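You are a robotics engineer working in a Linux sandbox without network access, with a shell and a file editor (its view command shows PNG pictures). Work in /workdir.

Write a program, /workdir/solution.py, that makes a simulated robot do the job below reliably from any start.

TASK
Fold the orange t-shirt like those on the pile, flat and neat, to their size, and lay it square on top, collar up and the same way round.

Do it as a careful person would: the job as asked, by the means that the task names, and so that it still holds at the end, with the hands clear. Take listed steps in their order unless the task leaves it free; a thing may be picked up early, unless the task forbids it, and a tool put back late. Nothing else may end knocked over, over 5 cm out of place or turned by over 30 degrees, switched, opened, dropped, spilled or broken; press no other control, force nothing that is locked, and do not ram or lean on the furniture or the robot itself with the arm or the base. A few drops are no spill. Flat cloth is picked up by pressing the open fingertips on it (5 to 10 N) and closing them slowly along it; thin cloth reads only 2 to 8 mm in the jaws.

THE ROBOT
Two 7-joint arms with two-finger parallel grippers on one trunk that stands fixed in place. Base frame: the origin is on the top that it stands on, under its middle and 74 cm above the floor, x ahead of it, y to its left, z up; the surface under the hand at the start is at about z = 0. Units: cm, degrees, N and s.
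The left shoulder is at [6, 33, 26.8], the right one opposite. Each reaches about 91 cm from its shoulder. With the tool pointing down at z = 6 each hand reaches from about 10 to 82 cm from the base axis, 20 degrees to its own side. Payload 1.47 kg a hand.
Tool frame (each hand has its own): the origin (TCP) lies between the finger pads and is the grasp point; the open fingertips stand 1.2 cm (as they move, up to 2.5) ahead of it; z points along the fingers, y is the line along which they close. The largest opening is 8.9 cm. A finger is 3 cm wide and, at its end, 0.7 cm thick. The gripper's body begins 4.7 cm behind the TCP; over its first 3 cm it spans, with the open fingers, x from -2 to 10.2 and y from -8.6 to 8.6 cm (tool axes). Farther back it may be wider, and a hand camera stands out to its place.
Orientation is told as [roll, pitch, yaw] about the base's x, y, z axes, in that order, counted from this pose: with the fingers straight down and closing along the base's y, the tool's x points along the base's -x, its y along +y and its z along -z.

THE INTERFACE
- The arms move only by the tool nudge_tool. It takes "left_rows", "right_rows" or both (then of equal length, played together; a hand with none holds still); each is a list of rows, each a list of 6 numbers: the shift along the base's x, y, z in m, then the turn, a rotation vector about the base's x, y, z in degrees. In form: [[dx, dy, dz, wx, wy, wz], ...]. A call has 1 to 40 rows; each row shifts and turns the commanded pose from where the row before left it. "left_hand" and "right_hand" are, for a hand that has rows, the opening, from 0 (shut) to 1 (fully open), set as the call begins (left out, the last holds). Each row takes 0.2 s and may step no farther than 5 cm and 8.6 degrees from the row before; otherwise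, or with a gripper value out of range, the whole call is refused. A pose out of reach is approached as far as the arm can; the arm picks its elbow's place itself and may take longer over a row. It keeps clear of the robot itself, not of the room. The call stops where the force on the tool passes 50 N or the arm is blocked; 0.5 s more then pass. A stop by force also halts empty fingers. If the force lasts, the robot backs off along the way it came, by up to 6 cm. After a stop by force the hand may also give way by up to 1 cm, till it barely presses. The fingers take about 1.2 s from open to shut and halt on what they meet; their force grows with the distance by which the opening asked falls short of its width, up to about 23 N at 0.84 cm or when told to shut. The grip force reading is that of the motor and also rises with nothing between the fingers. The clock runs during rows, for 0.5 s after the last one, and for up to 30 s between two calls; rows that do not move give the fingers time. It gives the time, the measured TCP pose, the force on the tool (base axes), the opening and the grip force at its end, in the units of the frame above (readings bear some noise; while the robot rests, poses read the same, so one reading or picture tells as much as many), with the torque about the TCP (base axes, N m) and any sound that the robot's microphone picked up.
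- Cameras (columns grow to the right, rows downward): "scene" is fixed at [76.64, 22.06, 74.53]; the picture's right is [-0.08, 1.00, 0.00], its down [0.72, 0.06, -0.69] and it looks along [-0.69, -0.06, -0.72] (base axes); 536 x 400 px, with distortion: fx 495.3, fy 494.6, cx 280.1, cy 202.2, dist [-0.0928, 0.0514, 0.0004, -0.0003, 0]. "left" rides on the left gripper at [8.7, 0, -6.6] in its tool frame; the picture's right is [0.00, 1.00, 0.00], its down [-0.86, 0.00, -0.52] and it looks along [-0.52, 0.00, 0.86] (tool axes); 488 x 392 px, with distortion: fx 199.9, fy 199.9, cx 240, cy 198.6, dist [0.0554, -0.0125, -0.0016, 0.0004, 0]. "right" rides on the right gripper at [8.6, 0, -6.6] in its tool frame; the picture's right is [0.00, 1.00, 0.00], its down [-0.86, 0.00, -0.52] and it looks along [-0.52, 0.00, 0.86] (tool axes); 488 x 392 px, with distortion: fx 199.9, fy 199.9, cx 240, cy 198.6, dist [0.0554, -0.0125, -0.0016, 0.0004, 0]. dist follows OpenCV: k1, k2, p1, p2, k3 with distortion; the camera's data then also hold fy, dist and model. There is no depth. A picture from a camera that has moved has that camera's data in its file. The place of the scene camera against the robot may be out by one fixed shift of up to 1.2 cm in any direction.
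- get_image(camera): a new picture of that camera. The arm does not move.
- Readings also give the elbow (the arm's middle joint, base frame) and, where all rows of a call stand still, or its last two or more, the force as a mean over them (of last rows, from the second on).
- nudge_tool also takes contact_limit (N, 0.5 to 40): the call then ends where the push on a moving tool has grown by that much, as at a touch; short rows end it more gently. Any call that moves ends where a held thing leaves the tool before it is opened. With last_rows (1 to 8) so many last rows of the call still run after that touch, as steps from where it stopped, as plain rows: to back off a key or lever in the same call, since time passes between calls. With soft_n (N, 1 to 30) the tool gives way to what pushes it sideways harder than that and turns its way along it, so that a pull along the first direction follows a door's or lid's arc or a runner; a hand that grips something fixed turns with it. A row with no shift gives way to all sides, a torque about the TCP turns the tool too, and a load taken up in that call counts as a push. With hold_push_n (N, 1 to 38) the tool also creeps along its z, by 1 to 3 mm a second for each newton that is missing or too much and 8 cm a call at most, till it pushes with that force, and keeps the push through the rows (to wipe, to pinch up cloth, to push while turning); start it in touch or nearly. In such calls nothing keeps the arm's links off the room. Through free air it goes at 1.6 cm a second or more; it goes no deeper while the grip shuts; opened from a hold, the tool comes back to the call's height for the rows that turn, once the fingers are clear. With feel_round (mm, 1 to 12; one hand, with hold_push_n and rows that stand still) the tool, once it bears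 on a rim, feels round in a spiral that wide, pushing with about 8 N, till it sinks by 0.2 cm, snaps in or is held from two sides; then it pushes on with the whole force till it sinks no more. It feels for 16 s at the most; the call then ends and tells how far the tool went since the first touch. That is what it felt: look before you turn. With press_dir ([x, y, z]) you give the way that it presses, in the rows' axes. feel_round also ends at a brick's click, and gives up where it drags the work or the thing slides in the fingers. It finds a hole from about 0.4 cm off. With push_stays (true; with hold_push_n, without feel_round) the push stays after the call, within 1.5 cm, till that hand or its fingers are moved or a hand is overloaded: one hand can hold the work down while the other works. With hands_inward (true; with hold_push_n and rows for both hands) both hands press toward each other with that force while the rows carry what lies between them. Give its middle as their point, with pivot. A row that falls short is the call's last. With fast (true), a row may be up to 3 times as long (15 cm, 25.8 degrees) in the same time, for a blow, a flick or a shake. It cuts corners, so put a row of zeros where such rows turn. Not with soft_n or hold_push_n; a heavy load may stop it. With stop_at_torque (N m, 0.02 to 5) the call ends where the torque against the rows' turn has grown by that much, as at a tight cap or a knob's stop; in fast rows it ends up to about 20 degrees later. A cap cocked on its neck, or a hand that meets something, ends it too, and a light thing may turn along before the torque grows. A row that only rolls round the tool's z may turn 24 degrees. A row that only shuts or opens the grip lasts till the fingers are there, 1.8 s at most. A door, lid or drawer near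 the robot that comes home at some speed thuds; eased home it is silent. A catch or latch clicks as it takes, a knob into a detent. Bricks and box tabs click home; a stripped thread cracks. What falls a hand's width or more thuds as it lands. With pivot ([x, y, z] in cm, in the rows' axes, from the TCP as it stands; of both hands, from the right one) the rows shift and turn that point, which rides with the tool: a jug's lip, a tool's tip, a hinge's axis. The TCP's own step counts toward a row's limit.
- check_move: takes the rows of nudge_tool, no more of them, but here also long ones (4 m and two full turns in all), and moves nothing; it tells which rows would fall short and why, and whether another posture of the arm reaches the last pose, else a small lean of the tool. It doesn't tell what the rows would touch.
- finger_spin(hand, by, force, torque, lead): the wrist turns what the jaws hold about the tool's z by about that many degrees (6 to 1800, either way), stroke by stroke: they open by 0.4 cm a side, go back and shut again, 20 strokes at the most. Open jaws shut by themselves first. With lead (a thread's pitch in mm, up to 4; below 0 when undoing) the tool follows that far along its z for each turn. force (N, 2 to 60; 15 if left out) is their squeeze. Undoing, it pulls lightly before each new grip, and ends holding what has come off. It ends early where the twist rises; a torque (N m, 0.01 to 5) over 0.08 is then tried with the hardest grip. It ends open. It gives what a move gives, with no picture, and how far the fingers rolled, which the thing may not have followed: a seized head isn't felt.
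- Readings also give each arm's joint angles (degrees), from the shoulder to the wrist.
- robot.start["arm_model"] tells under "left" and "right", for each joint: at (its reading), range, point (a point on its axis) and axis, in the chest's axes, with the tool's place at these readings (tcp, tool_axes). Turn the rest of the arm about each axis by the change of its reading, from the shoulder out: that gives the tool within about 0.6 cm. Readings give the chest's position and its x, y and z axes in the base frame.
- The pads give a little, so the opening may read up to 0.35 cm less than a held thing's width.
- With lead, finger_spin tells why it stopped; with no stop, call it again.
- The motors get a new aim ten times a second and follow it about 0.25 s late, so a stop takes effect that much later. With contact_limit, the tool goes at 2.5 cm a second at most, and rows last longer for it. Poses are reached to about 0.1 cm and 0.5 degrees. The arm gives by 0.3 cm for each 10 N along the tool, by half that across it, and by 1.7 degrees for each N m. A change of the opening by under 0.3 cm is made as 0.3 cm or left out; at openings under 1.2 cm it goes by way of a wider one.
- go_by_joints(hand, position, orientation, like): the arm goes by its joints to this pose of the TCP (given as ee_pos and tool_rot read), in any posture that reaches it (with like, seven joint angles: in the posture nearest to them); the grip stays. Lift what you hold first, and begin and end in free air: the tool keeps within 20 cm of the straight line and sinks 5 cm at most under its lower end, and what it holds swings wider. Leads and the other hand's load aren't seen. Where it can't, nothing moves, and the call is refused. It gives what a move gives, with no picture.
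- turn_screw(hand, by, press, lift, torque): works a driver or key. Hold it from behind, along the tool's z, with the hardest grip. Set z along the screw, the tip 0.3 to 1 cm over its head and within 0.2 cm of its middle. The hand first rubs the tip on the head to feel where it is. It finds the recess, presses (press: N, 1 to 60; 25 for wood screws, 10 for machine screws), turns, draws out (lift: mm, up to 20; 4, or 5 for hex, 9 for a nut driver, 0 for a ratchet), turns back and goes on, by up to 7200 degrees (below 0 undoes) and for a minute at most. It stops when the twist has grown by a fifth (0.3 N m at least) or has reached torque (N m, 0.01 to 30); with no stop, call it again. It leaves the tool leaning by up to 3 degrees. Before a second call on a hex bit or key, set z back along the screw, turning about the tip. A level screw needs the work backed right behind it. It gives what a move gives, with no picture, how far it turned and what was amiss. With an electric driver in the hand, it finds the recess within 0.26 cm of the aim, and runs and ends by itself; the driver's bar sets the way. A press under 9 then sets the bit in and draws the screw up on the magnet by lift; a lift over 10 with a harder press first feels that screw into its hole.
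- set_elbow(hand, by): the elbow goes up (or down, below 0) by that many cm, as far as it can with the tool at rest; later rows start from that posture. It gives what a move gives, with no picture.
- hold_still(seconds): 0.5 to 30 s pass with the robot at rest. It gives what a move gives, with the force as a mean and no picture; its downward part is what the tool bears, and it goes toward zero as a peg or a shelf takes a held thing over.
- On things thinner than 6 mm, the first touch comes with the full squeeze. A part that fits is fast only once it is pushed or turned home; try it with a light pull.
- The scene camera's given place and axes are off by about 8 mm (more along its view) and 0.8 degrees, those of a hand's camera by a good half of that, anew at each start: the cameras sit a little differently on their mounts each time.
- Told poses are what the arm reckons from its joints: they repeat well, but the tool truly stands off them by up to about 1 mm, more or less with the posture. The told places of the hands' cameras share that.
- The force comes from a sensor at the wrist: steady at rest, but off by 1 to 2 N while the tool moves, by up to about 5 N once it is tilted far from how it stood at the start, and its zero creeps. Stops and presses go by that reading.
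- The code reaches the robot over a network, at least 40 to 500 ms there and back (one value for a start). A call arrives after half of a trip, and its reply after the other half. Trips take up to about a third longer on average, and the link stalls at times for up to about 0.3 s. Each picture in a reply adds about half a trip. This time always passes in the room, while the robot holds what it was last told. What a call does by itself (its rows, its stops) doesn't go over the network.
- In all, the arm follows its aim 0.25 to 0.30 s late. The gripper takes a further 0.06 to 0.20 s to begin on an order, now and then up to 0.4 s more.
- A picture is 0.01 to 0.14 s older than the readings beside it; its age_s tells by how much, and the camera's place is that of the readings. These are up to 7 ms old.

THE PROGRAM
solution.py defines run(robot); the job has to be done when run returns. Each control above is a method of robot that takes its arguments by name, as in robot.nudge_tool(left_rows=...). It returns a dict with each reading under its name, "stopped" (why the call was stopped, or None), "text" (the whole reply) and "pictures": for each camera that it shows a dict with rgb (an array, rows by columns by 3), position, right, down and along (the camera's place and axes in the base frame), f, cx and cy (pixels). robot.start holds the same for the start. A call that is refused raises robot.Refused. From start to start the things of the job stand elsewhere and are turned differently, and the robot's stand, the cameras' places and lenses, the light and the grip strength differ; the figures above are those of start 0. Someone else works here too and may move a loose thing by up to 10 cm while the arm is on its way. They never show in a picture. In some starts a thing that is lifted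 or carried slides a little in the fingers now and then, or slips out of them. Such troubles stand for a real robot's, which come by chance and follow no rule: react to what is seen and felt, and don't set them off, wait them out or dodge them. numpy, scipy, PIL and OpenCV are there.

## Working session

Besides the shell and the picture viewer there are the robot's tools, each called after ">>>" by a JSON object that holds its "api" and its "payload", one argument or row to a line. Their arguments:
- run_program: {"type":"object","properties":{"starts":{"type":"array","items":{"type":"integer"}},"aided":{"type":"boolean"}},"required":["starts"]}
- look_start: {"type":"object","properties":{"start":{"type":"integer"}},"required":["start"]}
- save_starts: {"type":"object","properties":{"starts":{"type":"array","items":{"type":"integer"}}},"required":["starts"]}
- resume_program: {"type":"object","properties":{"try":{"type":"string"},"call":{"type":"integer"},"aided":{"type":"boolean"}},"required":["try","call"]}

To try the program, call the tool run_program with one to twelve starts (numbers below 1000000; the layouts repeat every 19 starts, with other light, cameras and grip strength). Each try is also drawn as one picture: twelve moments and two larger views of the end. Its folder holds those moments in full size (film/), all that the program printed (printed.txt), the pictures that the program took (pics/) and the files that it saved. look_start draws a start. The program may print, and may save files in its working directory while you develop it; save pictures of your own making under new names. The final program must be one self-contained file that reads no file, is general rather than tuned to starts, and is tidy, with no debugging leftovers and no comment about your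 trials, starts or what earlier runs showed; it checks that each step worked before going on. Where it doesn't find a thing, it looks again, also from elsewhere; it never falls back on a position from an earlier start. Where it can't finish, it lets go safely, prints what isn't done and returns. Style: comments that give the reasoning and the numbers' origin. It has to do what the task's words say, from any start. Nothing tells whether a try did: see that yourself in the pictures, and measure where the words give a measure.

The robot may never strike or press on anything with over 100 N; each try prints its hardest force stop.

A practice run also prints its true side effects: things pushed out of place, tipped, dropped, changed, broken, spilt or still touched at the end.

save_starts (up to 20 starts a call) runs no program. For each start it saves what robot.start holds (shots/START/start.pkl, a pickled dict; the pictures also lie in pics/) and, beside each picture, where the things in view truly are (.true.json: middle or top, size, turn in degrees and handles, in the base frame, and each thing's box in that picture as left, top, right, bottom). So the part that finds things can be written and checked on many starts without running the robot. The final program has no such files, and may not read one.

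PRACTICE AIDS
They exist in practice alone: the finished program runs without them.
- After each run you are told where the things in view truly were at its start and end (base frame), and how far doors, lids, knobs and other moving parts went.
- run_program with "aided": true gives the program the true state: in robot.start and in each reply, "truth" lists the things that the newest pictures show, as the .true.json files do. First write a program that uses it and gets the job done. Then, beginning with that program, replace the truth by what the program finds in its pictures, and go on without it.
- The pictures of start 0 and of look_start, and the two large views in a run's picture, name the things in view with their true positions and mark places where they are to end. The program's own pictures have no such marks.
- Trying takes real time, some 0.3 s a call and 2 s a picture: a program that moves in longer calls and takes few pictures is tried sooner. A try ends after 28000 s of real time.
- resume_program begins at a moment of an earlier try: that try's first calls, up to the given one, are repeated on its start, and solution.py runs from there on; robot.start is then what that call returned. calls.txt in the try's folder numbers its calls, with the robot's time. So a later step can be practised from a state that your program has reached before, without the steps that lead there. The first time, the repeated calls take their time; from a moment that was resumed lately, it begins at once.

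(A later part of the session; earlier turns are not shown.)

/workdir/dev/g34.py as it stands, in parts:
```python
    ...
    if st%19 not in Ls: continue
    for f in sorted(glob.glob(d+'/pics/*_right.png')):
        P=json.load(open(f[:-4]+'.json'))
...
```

View /workdir/tmp/c.png

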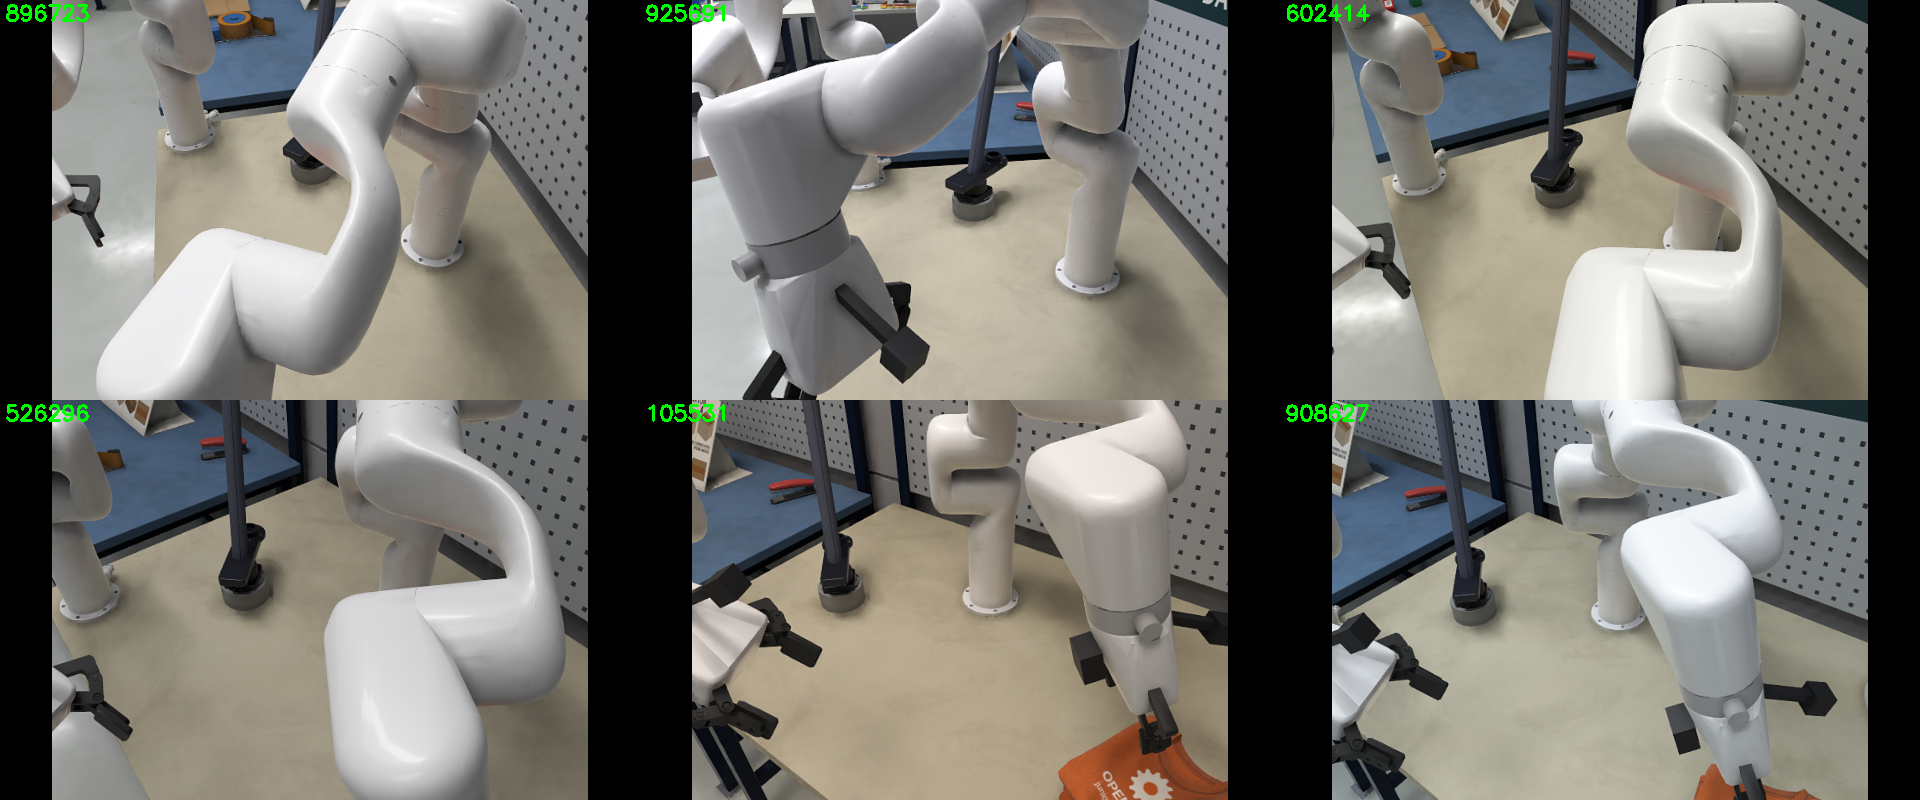

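```bash
cd /workdir && sed -n 420,760p solution.py
```

```text
class Packet:
    """A folded shirt, in a frame set on its middle."""

    def __init__(self, outline, angle):
        self.outline = outline
        frame = Frame(outline.centre, outline.square_angle(angle))
        points = frame.local(outline.points)
        low, high = points.min(0), points.max(0)
        self.frame = frame.moved(*(low + high) / 2)
        self.length, self.width = self.size = high - low
        self.u, self.v = self.frame.local(outline.points).T

    def fold_at(self, v):
        """The u of the folded edge, which lies opposite the collar. Near a corner it is read a
        little farther in, so that no points of the side edge are mixed in."""
        v = np.clip(v, 3.5 - self.width / 2, self.width / 2 - 3.5)
        return np.median(self.u[(self.u < 4 - self.length / 2) & (abs(self.v - v) < 1.5)])

    def edge(self, side, low, high):
        return np.median(side * self.v[(side * self.v > 0) & (self.u > low) & (self.u < high)])


class Pile(Packet):
    """The top shirt of the pile, from its outlines in a view from aside and one from above."""

    def __init__(self, outlines):
        # The two lines of sight to the middle of the print cross at the height of the top.
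        rows, sums = [], []
        for o in outlines:
            place = o.shot.camera()[0]
            slope = (o.white_print()[0] - place[:2]) / (o.z - place[2])
            rows += [[1, 0, -slope[0]], [0, 1, -slope[1]]]
            sums += list(place[:2] - slope * place[2])
        crossing = np.linalg.lstsq(np.array(rows), np.array(sums), rcond=None)[0]
        if np.abs(np.array(rows) @ crossing - sums).max() > 0.5 or not 1 < crossing[2] < 15:
            raise Trouble("the pile moved while it was measured")
        self.print_at, self.top = crossing[:2], crossing[2]
        # A folded shirt is widest about 1 cm under its top. The print lies low on the chest, so
        # the collar is on the far side of the middle from it.
        above = outlines[-1].on_level(self.top - 1)
        super().__init__(above, heading(above.centre - self.print_at))


def fit_mounts(outlines):
    """Finds how the two hand cameras sit on their mounts from views of one flat outline.

    The told camera poses are off by about 0.45 cm and 0.45 degrees, which would put an edge
    up to 1 cm wrong; the hands' own poses are good to 0.1 cm. So the errors are those that
    make all views agree. Returns them and the share of the outlines that then agrees.
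    """
    def placed(errors):
        return [o.shot.on_plane(o.rays, o.z, errors.reshape(2, 6)[HANDS.index(o.shot.name)])
                for o in outlines]

    def misfit(errors):
        points = placed(errors)
        gaps = [((points[i][mine] - points[j][theirs]) * normals).sum(1)
                for i, mine, j, theirs, normals in links]
        # Neighbouring points err alike, so each counts as if it were only good to 0.8 cm.
        return np.concatenate([np.concatenate(gaps) / 0.8, errors / usual])

    errors, usual = np.zeros(12), np.tile([0.3, 0.3, 0.45, 0.3, 0.3, 0.3], 2)
    for reach in (2.0, 1.0, 0.5, 0.4):
        points, links, shares = placed(errors), [], np.eye(len(outlines))
        for i, j in itertools.permutations(range(len(outlines)), 2):
            mine = np.flatnonzero(outlines[i].seen)[::5]
            gap, theirs = cKDTree(points[j]).query(points[i][mine])
            shown = outlines[j].seen[theirs]
            keep = shown & (gap < reach)
            along = (np.roll(points[j], -4, 0) - np.roll(points[j], 4, 0))[theirs[keep]]
            normals = along[:, ::-1] * [1, -1] / (np.hypot(*along.T)[:, None] + 1e-9)
            links.append((i, mine[keep], j, theirs[keep], normals))
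            shares[i, j] = keep.sum() / max(shown.sum(), 1)
        errors = least_squares(misfit, errors).x
    return dict(zip(HANDS, errors.reshape(2, 6))), np.maximum(shares, shares.T).min()


# ---------------------------------------------------------------- ways for the cloth

def arc(start, end, height, lean=(0.0, 0.0), count=14):
    """Poses on half an ellipse from start to end, leaning by `lean` more at its top."""
    way = []
    for t in np.linspace(0, 1, count + 1)[1:]:
        p = start + (end - start) * t
        p[:2] = start[:2] + (end[:2] - start[:2]) * (1 - np.cos(np.pi * t)) / 2
        p[2] += height * np.sin(np.pi * t)
        p[4:] += np.asarray(lean) * np.sin(np.pi * t)
        way.append(p)
    return way


def corner_pose(frame, uv, z, lean=0.0, apart=9.0):
    """One of two hands on an edge that lies across frame.u; the jaws close along u.

    The right hand's camera then stands out toward the left hand. Upright, they would touch with
    the fingertips 15.7 cm apart; each degree that they lean apart gains 0.165 cm.
    """
    return pose(frame.at(*uv), z, frame.angle - 270,
                lean * frame.u - np.sign(uv[1]) * apart * frame.v)


def drawbar(z):
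    """How far behind a hand that tows at the height z the packet bears on the table.

    A drawn packet follows like a cart whose axle is the middle of the part that lies on the
    table. That part begins 4 cm behind the hand and ends with what the lift leaves of the packet.
    """
    return np.interp(z, [5, 9], [11.0, 8.3])


def towing_pose(axle, course, z, twist=0.0):
    """The left hand as it draws a packet by its fold, in the direction `course`.

    While the axle goes straight ahead or stands, nothing is scrubbed sideways, which would kink
    the fold beside the fingers and make a corner droop.
    """
    return pose(axle + drawbar(z) * unit(course), z, course - 270 + twist)


def way_round(pile, grip):
    """Places of the axle and courses, on a spiral from the grip to the pile's collar side."""
    course = grip[3] + 270
    axle = grip[:2] - drawbar(0) * unit(course)
    # Measured from the side that faces the robot, since the table ends behind the pile.
    first, last = (nearest_turn(a, 180) for a in (heading(axle - pile.origin), pile.angle))
    spare = np.linalg.norm(axle - pile.origin) - ROUND
    way = []
    for t in np.linspace(0, 1, 11)[1:]:
        ahead = pile.origin + (ROUND + spare * (1 - t) ** 2) * unit(first + (last - first) * t)
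        # Over a short way the packet slides rather than turns: 5 degrees a cm at the most.
        limit = 5 * np.linalg.norm(ahead - axle)
        course += np.clip(nearest_turn(heading(ahead - axle), course) - course, -limit, limit)
        axle = ahead
        way.append((axle, course))
    return way


# ---------------------------------------------------------------- the job

class Job:
    def __init__(self, robot):
        self.robot, self.arms = robot, Arms(robot)
        self.mounts = {camera: np.zeros(6) for camera in HANDS + ("scene",)}
        self.shirt = None       # as last seen at its full length
        self.collar = None      # the span of its collar, lying flat
        self.packet = None      # as last seen folded in half
        self.expected = None    # the packet's frame by the hands' last work on it
        self.pile = None        # as last seen without the shirt
        self.stack = None       # the pile with the shirt on it
        self.poor_grips = 0     # how often the packet's corners had to be let go again
        self.smoothed = False   # whether the fingers have been over the shirt on the pile

    def steps(self):
        """Each as (what it is for, the check that it is done, the work that does it)."""
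        return [
            ("found", lambda: self.shirt is not None, self.survey),
            ("compared with the pile", lambda: self.pile is not None, self.measure_pile),
            ("folded on one side", partial(self.is_side_in, 1), partial(self.fold_side, 1)),
            ("folded on the other", partial(self.is_side_in, -1), partial(self.fold_side, -1)),
            ("folded in half", self.is_halved, self.fold_in_half),
            ("turned collar up", self.is_face_up, self.turn_over),
            ("laid on the pile", self.is_on_pile, self.lay_on_pile),
            ("smooth", self.is_smooth, self.smooth),
        ]

    def bring_about(self, done, work):
        """Checks, works and checks again, a few times over. Tells whether it is done."""
        for tries_left in range(TRIES, -1, -1):
            try:
                if done():
                    return True
                if tries_left:
                    work()
            # An outline that is too odd to be measured raises ValueError.
            except (Trouble, ValueError, self.robot.Refused) as trouble:
                print(f"Trouble: {trouble}.")
                self.let_go()
        return False

    # ------------------------------------------------------------ looking

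    def shoot(self, camera):
        reply = self.robot.get_image(camera=camera)
        return Shot(camera, reply["pictures"][camera], self.mounts)

    def left_aside(self):
        """Takes the left hand up and out of the right camera's view, and its elbow off the wall."""
        arms = self.arms
        way = [arms.raised("left", 10), pose((60, 44), 20, np.clip(arms.at["left"][3], -225, -90))]
        if np.linalg.norm(arms.at["left"][:3] - way[-1][:3]) > 1:
            # Round the front of the left arm's foot, which its hand cannot pass closely.
            if arms.at["left"][0] < 25:
                way.insert(1, pose((34, 14), 12, way[-1][3]))
            arms.move({"left": way, "right": [arms.raised("right", 14)]}, FULL_OPEN)
        arms.centre_left_elbow()

    def right_aside(self):
        """Takes the right hand out of the left one's way, to where its camera sees the pile."""
        aside = pose((58, 4), 30, -110, 60 * unit(70))
        self.arms.move({"right": [self.arms.raised("right", 20), aside]}, FULL_OPEN)

    def look(self, hand, xy, z, height, yaw):
        """The whole outline of the cloth around xy, from above; if need be from several sides."""
        for turn in (yaw, yaw, -135, -60 if yaw < -135 else -210):
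            # The picture reaches farther on the fingers' side, so the camera stands a little back.
            view = view_pose(xy - 0.11 * height * unit(turn), height, turn)
            self.arms.move({hand: [view]}, FULL_OPEN)
            outline = self.shoot(hand).outline_near(xy, z)
            if outline is not None and outline.whole:
                return outline
            if outline is not None:
                xy = outline.centre
        raise Trouble("the shirt is not to be seen as a whole")

    def look_at_shirt(self):
        """From 44 cm up the picture takes in the open shirt, which lies about 0.3 cm thick."""
        frame = self.shirt.frame
        self.left_aside()
        return self.look("right", frame.at(self.shirt.length / 2, 0), 0.3, 44, frame.angle - 360)

    def look_at_packet(self, hand):
        """Finds the folded shirt on the table; its edges are widest about 0.8 cm above it."""
        outline = self.look(hand, self.expected.origin, 0.8, 32, -135)
        packet = Packet(outline, self.expected.angle)
        if np.linalg.norm(packet.frame.origin - self.pile.frame.origin) < self.pile.width:
            raise Trouble("the shirt is not to be told from the pile")
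        # A packet fills over four fifths of the rectangle round it, a heap two thirds.
        fill = outline.area / packet.size.prod()
        if fill < 0.75 or np.abs(packet.size - self.pile.size).max() > 6:
            raise Trouble("the shirt does not lie as a packet")
        self.packet = packet

    def survey(self):
        """Finds the shirt, and calibrates both cameras on its outline from several sides."""
        # The fixed camera shows roughly where it lies; it covers some 1200 cm2, the pile a third
        # of that. If the arms hide it there, the search begins below the right hand.
        below = self.arms.at["right"][:2]
        rough = self.shoot("scene").outline_near(below, 0.3, least_area=700)
        self.left_aside()
        outlines = [self.look("right", rough.centre if rough else below, 0.3, 44, -215)]
        middle = outlines[0].centre
        # Views that differ in height and in place show a mount's turn, those that differ in
        # yaw show its shift. The left hand keeps in front of its foot, for its elbow's sake.
        views = [("right", (8, 8), 30, -135), ("right", (-2, -10), 34, -135),
                 ("right", (2, -6), 30, -45), ("left", (22, 20), 32, -90),
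                 ("left", (12, 0), 32, -90), ("left", (12, 6), 34, -150)]
        for hand, offset, height, yaw in views:
            ways = {hand: [view_pose(middle + offset, height, yaw)]}
            if hand == "left":
                ways["right"] = [pose((40, -24), 24, -135)]
            self.arms.move(ways, FULL_OPEN)
            outlines.append(self.shoot(hand).outline_near(middle, 0.3))
        outlines = [o for o in outlines if o is not None]
        mounts, agreement = fit_mounts(outlines)
        if agreement < 0.6 or len(outlines) < 6:
            raise Trouble("the views of the shirt do not agree")
        self.mounts.update(mounts)
        self.shirt = Shirt(outlines[0].on_level(0.3))
        self.collar = self.shirt.outline.collar_span(self.shirt.frame)

    def find_pile(self):
        """The pile as it stands now: its place, the way its collars point, its size and height."""
        # The search begins beside the shirt, on the left arm's side of the table.
        guess = self.shirt.frame.at(16, 42) if self.pile is None else self.pile.frame.origin

        def view(xy, height):
            way = [self.arms.raised("left", 16), view_pose(xy, height, -90)]
            self.arms.move({"left": way}, FULL_OPEN)
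            # The level is a first guess, good enough to tell a printed packet from other things.
            found = [o for o in self.shoot("left").outlines(6.0)
                     if 200 < o.area < 800 and o.white_print()[1] > PRINT]
            return min(found, key=lambda o: np.linalg.norm(o.centre - guess), default=None)

        for offset in ((0, 0), (-6, 16), (-6, -16)):
            found = view(guess + offset, 38)
            if found is not None:
                break
        else:
            raise Trouble("the pile is not to be seen")
        aside, above = (view(found.centre + offset, 34) for offset in ((-14, 1), (0, 1)))
        if aside is None or above is None or not above.whole:
            raise Trouble("the pile is not to be seen as a whole")
        return Pile([aside, above])

    def measure_pile(self):
        self.pile = self.find_pile()

    # ------------------------------------------------------------ holding cloth

    def pinch(self, grips, outline, opening, force, clear):
        """Pinches the cloth at the given poses; `clear` is a height just over the cloth."""
        arms, hands = self.arms, list(grips)
        arms.move({hand: [at_height(p, clear + 2)] for hand, p in grips.items()}, opening)
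        for hand, p in grips.items():
            there = self.shoot(hand).outline_near(p[:2], outline.z, 30)
            # From so close a thick edge is seen aslant, and only two thirds of it may match.
            if there is None or there.share_on(outline, p[:2]) < 0.4:
                raise Trouble("the shirt no longer lies where it was seen")
        arms.move({hand: [at_height(p, clear)] for hand, p in grips.items()})
        # The press closes in at 1.6 cm a second or more, and a row takes 0.2 s.
        arms.stay(hands, 3 + int(np.ceil(2.4 * clear)), hold_push_n=force)
        if any(abs(arms.reply[hand + "_force"][2] - force) > 3 for hand in hands):
            arms.stay(hands, 3, hold_push_n=force)
        arms.stay(hands, 2, 0.0, hold_push_n=force)
        arms.stay(hands, 1)
        if not all(arms.holds(hand) for hand in hands):
            raise Trouble("a pinch caught no cloth")

    def carry(self, ways, no_return, step=4.2):
        """Carries the cloth along the ways. If a hand loses it, the other still sets it down.

        It goes back if that happens before the share `no_return` of the way, else it goes on.
        """
        ways = {hand: [self.arms.at[hand]] + way for hand, way in ways.items()}
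        try:
            self.arms.move({hand: way[1:] for hand, way in ways.items()}, step=step)
        except Trouble:
            if all(self.arms.holds(hand) for hand in ways):
                raise
            done, count = self.arms.progress(ways), len(next(iter(ways.values())))
            rest = slice(done, None, 1 if done >= no_return * count else -1)
            self.arms.move({hand: way[rest] for hand, way in ways.items()}, step=step)

    def release(self, hands, onward=(0.0, 0.0), opening=5.0):
        """Opens wide, so that the pinched ridge springs flat, and leaves along `onward`.

        Cloth can cling to a fingertip and would be dragged off its place; a twist of the hand to
        either side, just over the cloth, drops it where it belongs.
        """
        self.arms.stay(hands, 1, opening)
        # Each as (cm onward, cm up, degrees of twist).
        stations = [(2, 0, 0), (3, 2, 0), (3, 4.6, 0), (3, 4.6, 30), (3, 4.6, -30), (3, 4.6, 0)]
        self.arms.move({hand: [self.arms.at[hand] + np.r_[np.multiply(out, onward), up, turn, 0, 0]
                               for out, up, turn in stations] for hand in hands}, step=1.4)

    def part_hands(self):
        """Takes two hands that have worked side by side up, apart and back from the left foot."""
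        frame, ways = self.shirt.frame, {}
        for hand, side in zip(HANDS, (1, -1)):
            p = self.arms.raised(hand, 9)
            ways[hand] = [p, pose(p[:2] - 8 * frame.u + 6 * side * frame.v, 13, p[3])]
```

```bash
cd /workdir && sed -n 760,1063p solution.py
```

```text
            ways[hand] = [p, pose(p[:2] - 8 * frame.u + 6 * side * frame.v, 13, p[3])]
        self.arms.move(ways)

    def let_go(self):
        """Sets down whatever the hands hold, opens them and lifts them clear."""
        arms = self.arms
        with contextlib.suppress(Trouble, self.robot.Refused):
            ways = {}
            for hand in filter(arms.holds, HANDS):
                p = arms.at[hand]
                # 15 cm is half the pile's diagonal and the width of a finger.
                over_pile = np.linalg.norm(p[:2] - self.pile.frame.origin) < 15
                # Fingers that opened while they pressed would push the top ply into wrinkles.
                ways[hand] = [at_height(p, 2.6 + over_pile * self.pile.top)]
            if ways:
                arms.move(ways, step=2.0)
        with contextlib.suppress(Trouble, self.robot.Refused):
            arms.stay(HANDS, 1, 5.0)
        with contextlib.suppress(Trouble, self.robot.Refused):
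            if self.shirt and np.linalg.norm(arms.at["left"][:2] - arms.at["right"][:2]) < 20:
                self.part_hands()
            arms.move({hand: [arms.raised(hand, 13)] for hand in HANDS})

    # ------------------------------------------------------------ the sides

    def crease(self):
        """How far from the middle line the sides are folded. The pile's rim is rounded, so its
        outline reads a little under its width."""
        return (self.pile.width + 0.3) / 2

    def hands_for(self, side):
        """The hands that have work on this side: the left one its sleeve, the right one its hem."""
        shirt = self.shirt
        out = {"left": shirt.reach(side, 0.6 * shirt.length, shirt.length),
               "right": shirt.hem_corner(side)[1] * side}
        return [hand for hand in HANDS if out[hand] > self.crease() + TOLERANCE]

    def is_side_in(self, side):
        self.shirt = Shirt(self.look_at_shirt(), self.shirt.frame.angle)
        return not self.hands_for(side)

    def fold_side(self, side):
        """Lays one side (+1 or -1), with its sleeve, over the back."""
        shirt, opening, hands = self.shirt, 2.8, self.hands_for(side)
        frame, yaw = shirt.frame, shirt.frame.angle - 360
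        tip, lower = shirt.cuff(side)
        along = unit(heading(lower - tip))
        outward = side * np.array([along[1], -along[0]])
        toe = np.clip(np.degrees(np.arctan2(outward[0], side * outward[1])), -25, 25) * side
        # The jaws straddle the edge 2 cm from the corner, the outer one 0.4 cm off the cloth.
        inset = opening / 2 - 0.4
        spots = {"left": (tip + 2 * along - inset * outward, toe),
                 "right": (shirt.hem_corner(side) + [2, -side * inset], 0.0)}
        grips = {hand: pose(frame.at(*spots[hand][0]), 0, yaw + spots[hand][1]) for hand in HANDS}
        self.arms.move({"right": [at_height(grips["right"], 12)]}, opening)
        if "left" in hands:
            # To the far sleeve it goes by the middle of the shirt, round its own arm's foot.
            via = [pose(frame.at(16, 0), 12, yaw)] if side < 0 else []
            self.arms.move({"left": via + [at_height(grips["left"], 9)]}, opening)
        self.pinch({hand: grips[hand] for hand in hands}, shirt.outline, opening, 6, 0.8)
        ways = {}
        for hand in hands:
            (u, v), turn = spots[hand]
            # The inner fingers draw the whole shirt outward as they shut, by most of their travel.
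            # The hem gets less than that, so that it ends narrower and hides under the shoulders.
            line = side * (self.crease() + {"left": 2.0, "right": 0.9}[hand])
            end = pose(frame.at(u, 2 * line - v), 2.4, yaw - turn)
            # A flat arc leaves slack, so the flap never pulls at the shirt. The left hand leans
            # at its top, else its elbow backs toward the wall.
            height, lean = (0.62, 22 * frame.u) if hand == "left" else (0.75, (0, 0))
            ways[hand] = arc(self.arms.at[hand], end, height * abs(v - line), lean)
        self.carry(ways, 0.5)
        self.release(hands, -side * frame.v)

    # ------------------------------------------------------------ the half fold

    def take_corners(self, frame, spots, outline, opening, force, clear):
        """Pinches an edge that lies across frame.u near its two ends."""
        grips = {hand: corner_pose(frame, spots[hand], 0, apart=6) for hand in HANDS}
        self.arms.move({"right": [at_height(grips["right"], 14)]}, opening)
        beside = pose(frame.at(*spots["left"] + [0, 8]), 11, grips["left"][3])
        self.arms.move({"left": [beside]}, opening)
        self.pinch(grips, outline, opening, force, clear)

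    def is_halved(self):
        outline, frame = self.look_at_shirt(), self.shirt.frame
        if np.ptp(frame.local(outline.points)[:, 0]) < 1.5 * self.pile.length:
            self.expected = Frame(outline.centre, frame.angle)
            return True
        self.shirt = Shirt(outline, frame.angle)
        return False

    def fold_in_half(self):
        """Lays the hem on the shoulders, so that the pile's length is left above the fold."""
        shirt, frame, opening = self.shirt, self.shirt.frame, 2.8
        spots = {}
        for hand, side in zip(HANDS, (1, -1)):
            # The 3 cm wide fingers take all the layers of a corner, just inside its side edge.
            u, v = shirt.hem_corner(side)
            if side * v < HALF_SPAN - 1:
                raise Trouble("a side lies too far in")
            spots[hand] = np.array([u + opening / 2 - 0.4, side * max(side * v - 1.8, HALF_SPAN)])
        self.take_corners(frame, spots, shirt.outline, opening, 6, 1.2)
        # The fingers draw the shirt 1.9 cm toward them as they shut; the fold's round takes 1.3.
        line = shirt.length - self.pile.length - 1.9 - 1.3
        ways = {}
        for hand, (u, v) in spots.items():
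            # The hem is kept taut, and the fingers end pointing along it, so that it lands flat.
            v += np.sign(v) * 0.4
            start = corner_pose(frame, (u, v), 1.5)
            end = corner_pose(frame, (2 * line - u, v), 3.3, lean=40)
            ways[hand] = [start] + arc(start, end, 0.75 * (line - u), count=20)
        self.carry(ways, 0.5)
        self.release(HANDS, 0.5 * frame.u)
        self.part_hands()

    # ------------------------------------------------------------ turning it over

    def is_face_up(self):
        self.left_aside()
        self.look_at_packet("right")
        face_up = self.packet.outline.white_print()[1] > PRINT
        # Turning it over reverses the way that its collar points.
        collar = nearest_turn(self.packet.frame.angle, self.shirt.frame.angle + 180 * face_up, 90)
        self.expected = Frame(self.packet.frame.origin, collar)
        self.packet = Packet(self.packet.outline, collar)
        return face_up

    def turn_over(self):
        """Takes the packet by the corners of its fold and turns it over like a page."""
        packet, frame = self.packet, self.packet.frame
        spots = {}
        for hand, side in zip(HANDS, (1, -1)):
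            edge = packet.edge(side, 2 - packet.length / 2, 6 - packet.length / 2)
            v = side * max(edge - 2.3, HALF_SPAN)
            spots[hand] = np.array([packet.fold_at(v) + FOLD_INSET, v])
        self.take_corners(frame, spots, packet.outline, FOLD_OPENING, 8, 2.6)
        # The eight plies of a corner read 0.6 cm. With only the outer ones held, a side flap may
        # fall open; but the last tries are made with whatever the fingers have.
        thinnest = min(self.arms.reply[hand + "_width"] for hand in HANDS)
        if thinnest < 0.4 and self.poor_grips < TRIES - 2:
            self.poor_grips += 1
            raise Trouble("a pinch did not take all plies of the fold")
        middle = (spots["left"] + spots["right"]) / 2
        held = frame.moved(*middle)
        # It is first drawn back, then taken over its own far end. That end, some 8 cm of it, must
        # never leave the table: hanging free, the side flaps would swing open at the hem. The
        # table ends close behind the hem, so the turn ends as far in as the left hand can stand
        # upright, 26 cm from its arm's foot; and toward the pile, but 30 cm from its middle.
        foot, pile = self.shirt.frame.local([SHOULDER["left"], self.pile.frame.origin])
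        goal = Frame(self.shirt.frame.at(foot[0] - 26, min(pile[1] - 30, 14)), frame.angle)
        top = packet.length - 8
        stations = [(held, 0, 3.5), (held, -6, 7), (goal, -33, top - 2), (goal, -29, top - 1),
                    (goal, -22, top), (goal, -15, top), (goal, -9, top), (goal, -3, 6),
                    (goal, 0, 2.8)]
        self.expected = goal.moved(-packet.length / 2, 0)
        self.carry({hand: [corner_pose(f.moved(u, 0), spots[hand] - middle, z)
                           for f, u, z in stations] for hand in HANDS}, 0.0, step=2.0)
        self.release(HANDS, 0.3 * goal.u)
        self.part_hands()

    # ------------------------------------------------------------ onto the pile

    def is_on_pile(self):
        """Measures the pile anew: the shirt would have made it at least 2 cm higher."""
        self.right_aside()
        self.left_aside()
        pile = self.find_pile()
        if pile.top < self.pile.top + 1.2:
            self.pile = pile
        else:
            self.stack = pile
        return self.stack is not None

    def tow(self, way, step):
        """Draws the packet along, and keeps track of where it would lie if it were let go."""
        try:
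            self.arms.move({"left": way}, step=step)
        finally:
            p = self.arms.at["left"]
            self.expected = Frame(p[:2], p[3] + 90).moved(self.packet.length / 2, 0)
        if not self.arms.holds("left"):
            raise Trouble("the packet slipped out of the fingers")

    def packet_skew(self):
        """How far the shoulders of the drawn packet lie to the side of the left hand's track."""
        p = self.arms.at["left"]
        behind = Frame(p[:2], p[3] + 90)
        outline = self.shoot("left").outline_near(behind.at(drawbar(p[2]), 0), 1.0, 60)
        if outline is None:
            raise Trouble("the packet does not follow the hand")
        u, v = behind.local(outline.points[outline.seen]).T
        shoulders = v[u > u.max() - 5]
        return np.clip((shoulders.min() + shoulders.max()) / 2, -3.0, 3.0)

    def lay_on_pile(self):
        """Draws the packet by its fold round the pile, and up over the collars onto the top."""
        pile = self.pile
        # The right hand stays where it is, so its camera will show any shift of the pile.
        mark = pile.outline.white_print(self.shoot("right"), pile.top)[0]
        axle, course = self.draw_round_pile()
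        skew = self.packet_skew()
        # Each cm at the shoulders, 16 cm behind the fingers, is 3.5 degrees. The cloth follows a
        # turn of the hand only in part, so it gets half as much again, and a track to the side.
        twist = 1.5 * 3.5 * skew

        # It swings round to face the pile. Held lower, the fold's drooping corners would rub and
        # roll under; held much higher, the packet would sag into a pleat along its middle.
        last = nearest_turn(pile.frame.angle - 180, 0)
        swing = [towing_pose(axle, course + (last - course) * t, 9, twist * t)
                 for t in np.linspace(0, 1, 7)]
        self.tow(swing[1:], 2.0)
        shift = pile.outline.white_print(self.shoot("right"), pile.top)[0] - mark
        if np.linalg.norm(shift) > 1.2:
            self.tow(swing[-2::-1], 2.0)
            raise Trouble("the pile no longer stands where it was seen")

        # Held high, the packet hardly rubs on the top shirt, which would slide along. The fingers
        # point back along the packet, so that they bend no dent into it, and they end as far
        # inside the pile's edge as they hold the packet inside its fold.
        end = 1.3 - pile.length / 2
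        # Each as (u, share of the track to the side, height over the pile, lean).
        stations = [(pile.length / 2 - 2, 1, 8.5, 15), (0, 1, 8.5, 30),
                    (end + 3.4, 0.5, 4.5, 30), (end, 0.2, 2.2, 30)]
        way = [pose(pile.frame.at(u, -0.6 * v * skew), pile.top + z, last - 270 + twist,
                    lean * pile.frame.u) for u, v, z, lean in stations]
        self.tow(way, 1.6)
        self.release(["left"])

    def draw_round_pile(self):
        """Takes the packet by the middle of its fold to the pile's collar side.

        Returns where its axle then is, and its course.
        """
        self.look_at_packet("left")
        packet = self.packet
        course = nearest_turn(packet.frame.angle - 180, 80)
        grip = pose(packet.frame.at(packet.fold_at(0) + FOLD_INSET, 0), 0, course - 270)
        self.arms.move({"left": [at_height(grip, 8)]}, FOLD_OPENING)
        self.pinch({"left": grip}, packet.outline, FOLD_OPENING, 8, 2.6)
        # The hand keeps low, so that the packet stays flat, and rises at the end to see all of it.
        way = way_round(self.pile.frame, grip)
        heights = [5] * (len(way) - 2) + [7, 9]
        self.tow([at_height(grip, 2.5)] + [towing_pose(*w, z) for w, z in zip(way, heights)], 2.5)
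        return way[-1]

    # ------------------------------------------------------------ the finish

    def is_smooth(self):
        """The climb can leave a pleat along the middle, which draws the collar's ends together.

        A soft wave does not show in that way, so the shirt is smoothed at least once.
        """
        if self.stack is None:
            self.stack = self.find_pile()
        span = self.stack.outline.collar_span(Frame(self.stack.print_at, self.pile.frame.angle))
        # The ends of a flat collar droop a little on the pile, which takes up to 0.5 cm.
        return self.smoothed and span > self.collar - 1.0

    def smooth(self):
        """Sets the fingers astride the middle and spreads them, on the chest and on the collar.

        With half the push of a pinch they take up the slack, 3 cm at the most, and then slide.
        """
        arms, frame, top = self.arms, self.pile.frame, self.stack.top
        middle, self.stack = frame.local(self.stack.print_at)[1], None
        for u in (2.5, 6.5):
            p = pose(frame.at(u, middle), top - 0.5, nearest_turn(frame.angle, -90, 180))
            arms.move({"left": [at_height(p, top + 4), p]}, 3.6)
            arms.stay(["left"], 10, hold_push_n=4)
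            arms.stay(["left"], 3, 7.4, hold_push_n=4)
            self.release(["left"], opening=7.4)
        self.smoothed = True

    def flaws(self):
        """What is amiss with the shirt as it lies on the pile, by the task's measures."""
        pile, stack = self.pile, self.stack
        points = pile.frame.local(stack.outline.points)
        overhang = np.abs(points).max(0) - pile.size / 2
        shift = pile.frame.local(stack.print_at) - pile.frame.local(pile.print_at)
        # A shirt that is too large widens the pile's outline; too small a one showed on the table.
        misfit = np.maximum(np.ptp(points, axis=0) - pile.size, pile.size - self.packet.size).max()
        flaws = []
        if misfit > TOLERANCE:
            flaws.append(f"its size is {misfit:.1f} cm off that of the pile")
        if overhang.max() > TOLERANCE:
            flaws.append(f"it stands {overhang.max():.1f} cm out over the pile")
        if np.abs(shift).max() > TOLERANCE:
            flaws.append(f"its print is {np.abs(shift).max():.1f} cm off that of the pile")
        return flaws


def run(robot):
    job = Job(robot)
    steps = job.steps()
    for index, (_, done, work) in enumerate(steps):
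        if not job.bring_about(done, work):
            job.let_go()
            undone = ", ".join(name for name, _, _ in steps[index:])
            print(f"Not done: the shirt is not {undone}.")
            return
    flaws = job.flaws()
    print("Not done: the shirt is on the pile, but " + " and ".join(flaws) + "." if flaws
          else "The shirt lies folded on the pile.")
```

```bash
cd /workdir && python - <<'E'
import cv2,glob,numpy as np
ims=[]
for d in sorted(glob.glob('runs/067_start*')):
    fs=sorted(glob.glob(d+'/pics/*_left.png'))
    im=cv2.imread(fs[-2])
    r,g=im[...,2].astype(float),im[...,1].astype(float)
    m=((r-g)>0.19*(r+g+10))&(r>60)
    n,l,s,c=cv2.connectedComponentsWithStats(m.astype(np.uint8))
    k=1+np.argmax(s[1:,4]); x,y=c[k]
    crop=cv2.getRectSubPix(im,(190,190),(float(x),float(y)))
    crop=cv2.resize(crop,None,fx=2.3,fy=2.3,interpolation=cv2.INTER_CUBIC)
    cv2.putText(crop,d.split('start')[1],(5,20),0,0.7,(0,255,0),2); ims.append(crop)
cv2.imwrite('tmp/c.png',np.vstack([np.hstack(ims[i:i+4]) for i in (0,4,8)]))
E
for d in runs/067_start*; do echo $d; cat $d/printed.txt; done
```

```text
runs/067_start105531
The shirt lies folded on the pile.
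runs/067_start178317
The shirt lies folded on the pile.
runs/067_start227235
The shirt lies folded on the pile.
runs/067_start471476
The shirt lies folded on the pile.
runs/067_start526296
The shirt lies folded on the pile.
runs/067_start602414
Trouble: a pinch did not take all plies of the fold.
The shirt lies folded on the pile.
runs/067_start669694
The shirt lies folded on the pile.
runs/067_start896723
The shirt lies folded on the pile.
runs/067_start908627
The shirt lies folded on the pile.
runs/067_start910616
The shirt lies folded on the pile.
runs/067_start925691
The shirt lies folded on the pile.
runs/067_start925716
The shirt lies folded on the pile.
```

View /workdir/tmp/c.png

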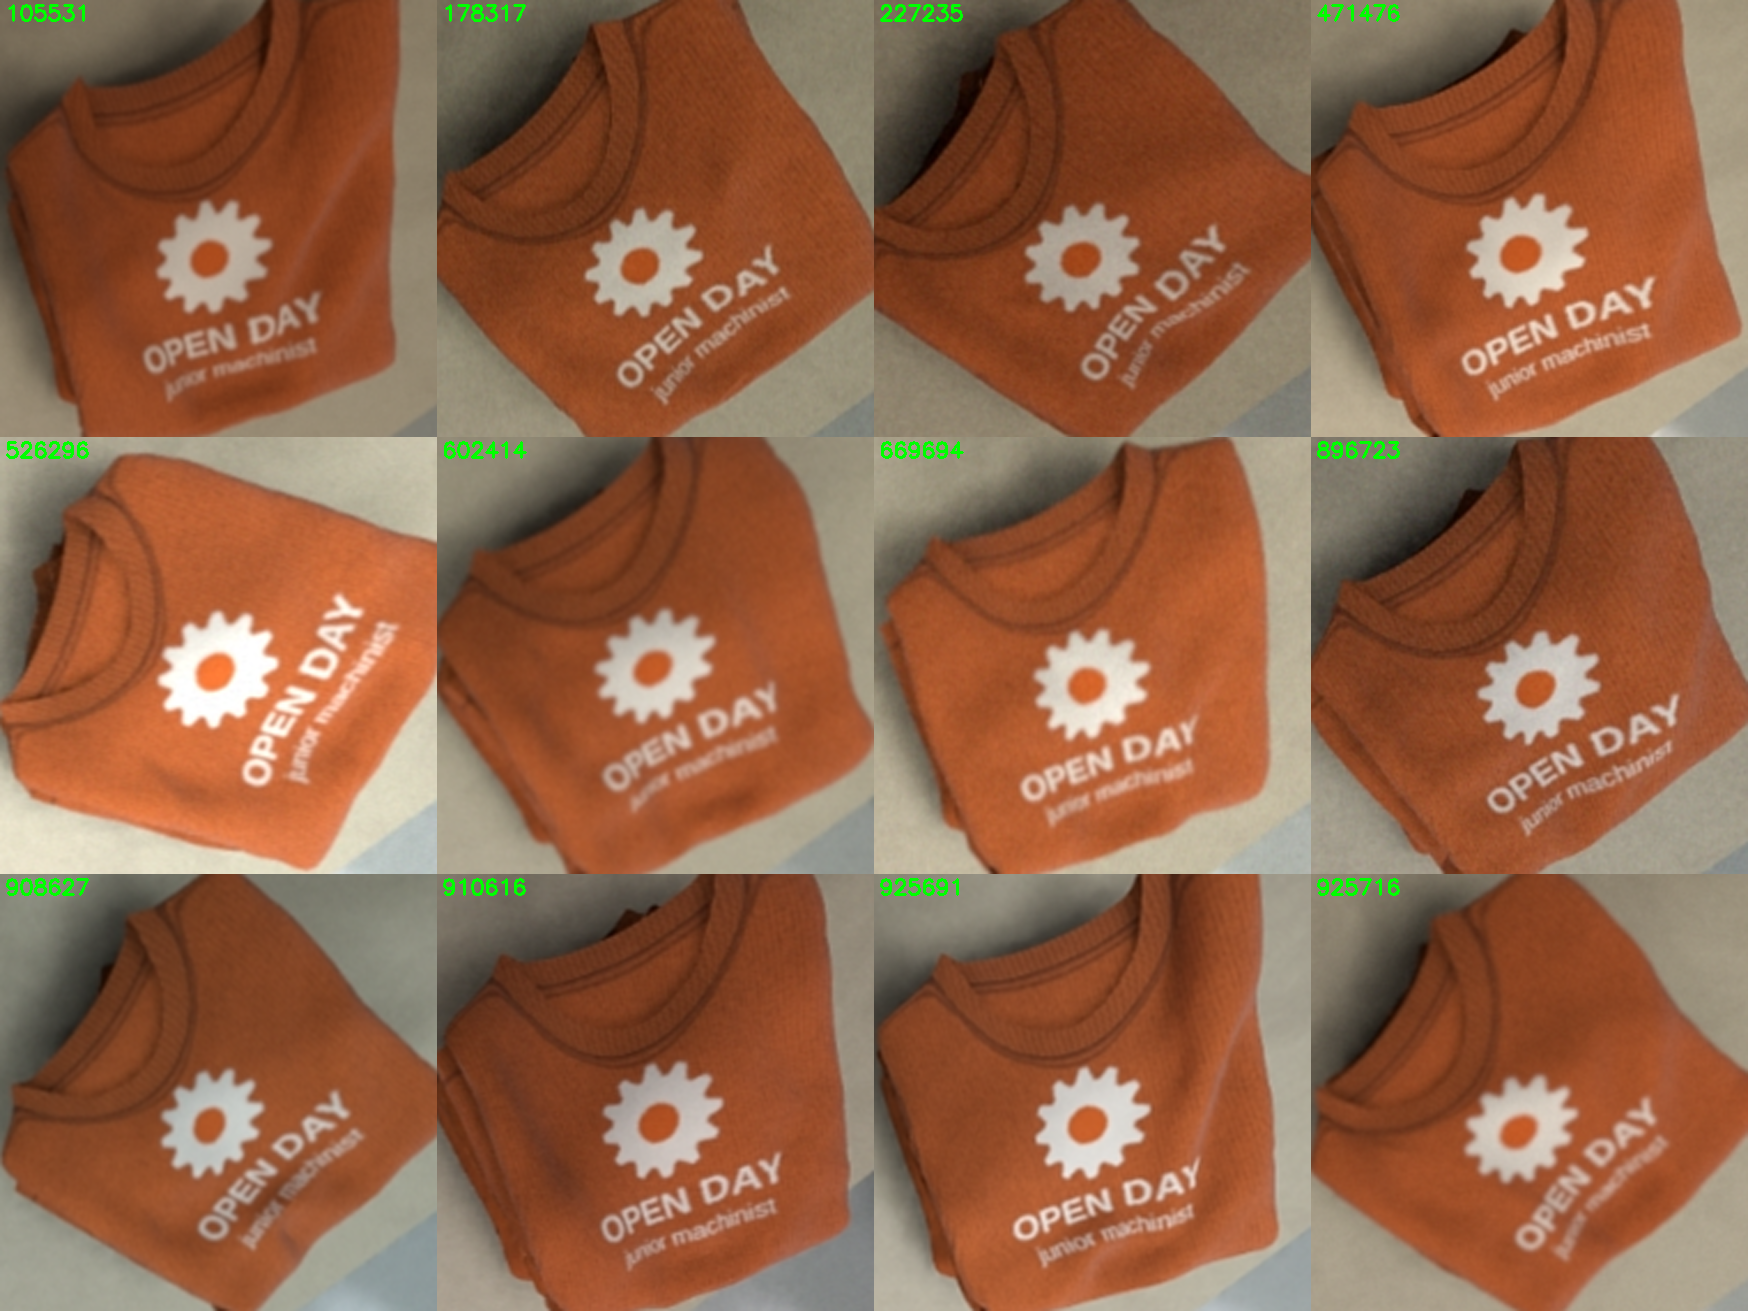

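```bash
cd /workdir && python - <<'E'
import cv2,glob,numpy as np
d='runs/067_start925691'
f=cv2.imread(d+'/film.png'); print(f.shape)
for p in sorted(glob.glob(d+'/pics/*.png'))[-14:]: print(p)
fs=sorted(glob.glob(d+'/pics/*_left.png'))
ims=[]
for p in [fs[-9],fs[-8],fs[-5],fs[-4],fs[-3],fs[-2],fs[-1]]+[sorted(glob.glob(d+'/pics/*_right.png'))[-3]]:
    im=cv2.imread(p); cv2.putText(im,p.split('/')[-1],(5,20),0,0.7,(0,255,0),2); ims.append(im)
cv2.imwrite('tmp/c.png',np.vstack([np.hstack(ims[:4]),np.hstack(ims[4:])]))
E
```

```text
(1000, 1280, 3)
runs/067_start925691/pics/130_left.png
runs/067_start925691/pics/132_left.png
runs/067_start925691/pics/134_left.png
runs/067_start925691/pics/135_right.png
runs/067_start925691/pics/137_left.png
runs/067_start925691/pics/141_left.png
runs/067_start925691/pics/150_left.png
runs/067_start925691/pics/152_right.png
runs/067_start925691/pics/163_left.png
runs/067_start925691/pics/165_left.png
runs/067_start925691/pics/167_left.png
runs/067_start925691/pics/181_left.png
runs/067_start925691/pics/183_left.png
runs/067_start925691/pics/185_left.png
```

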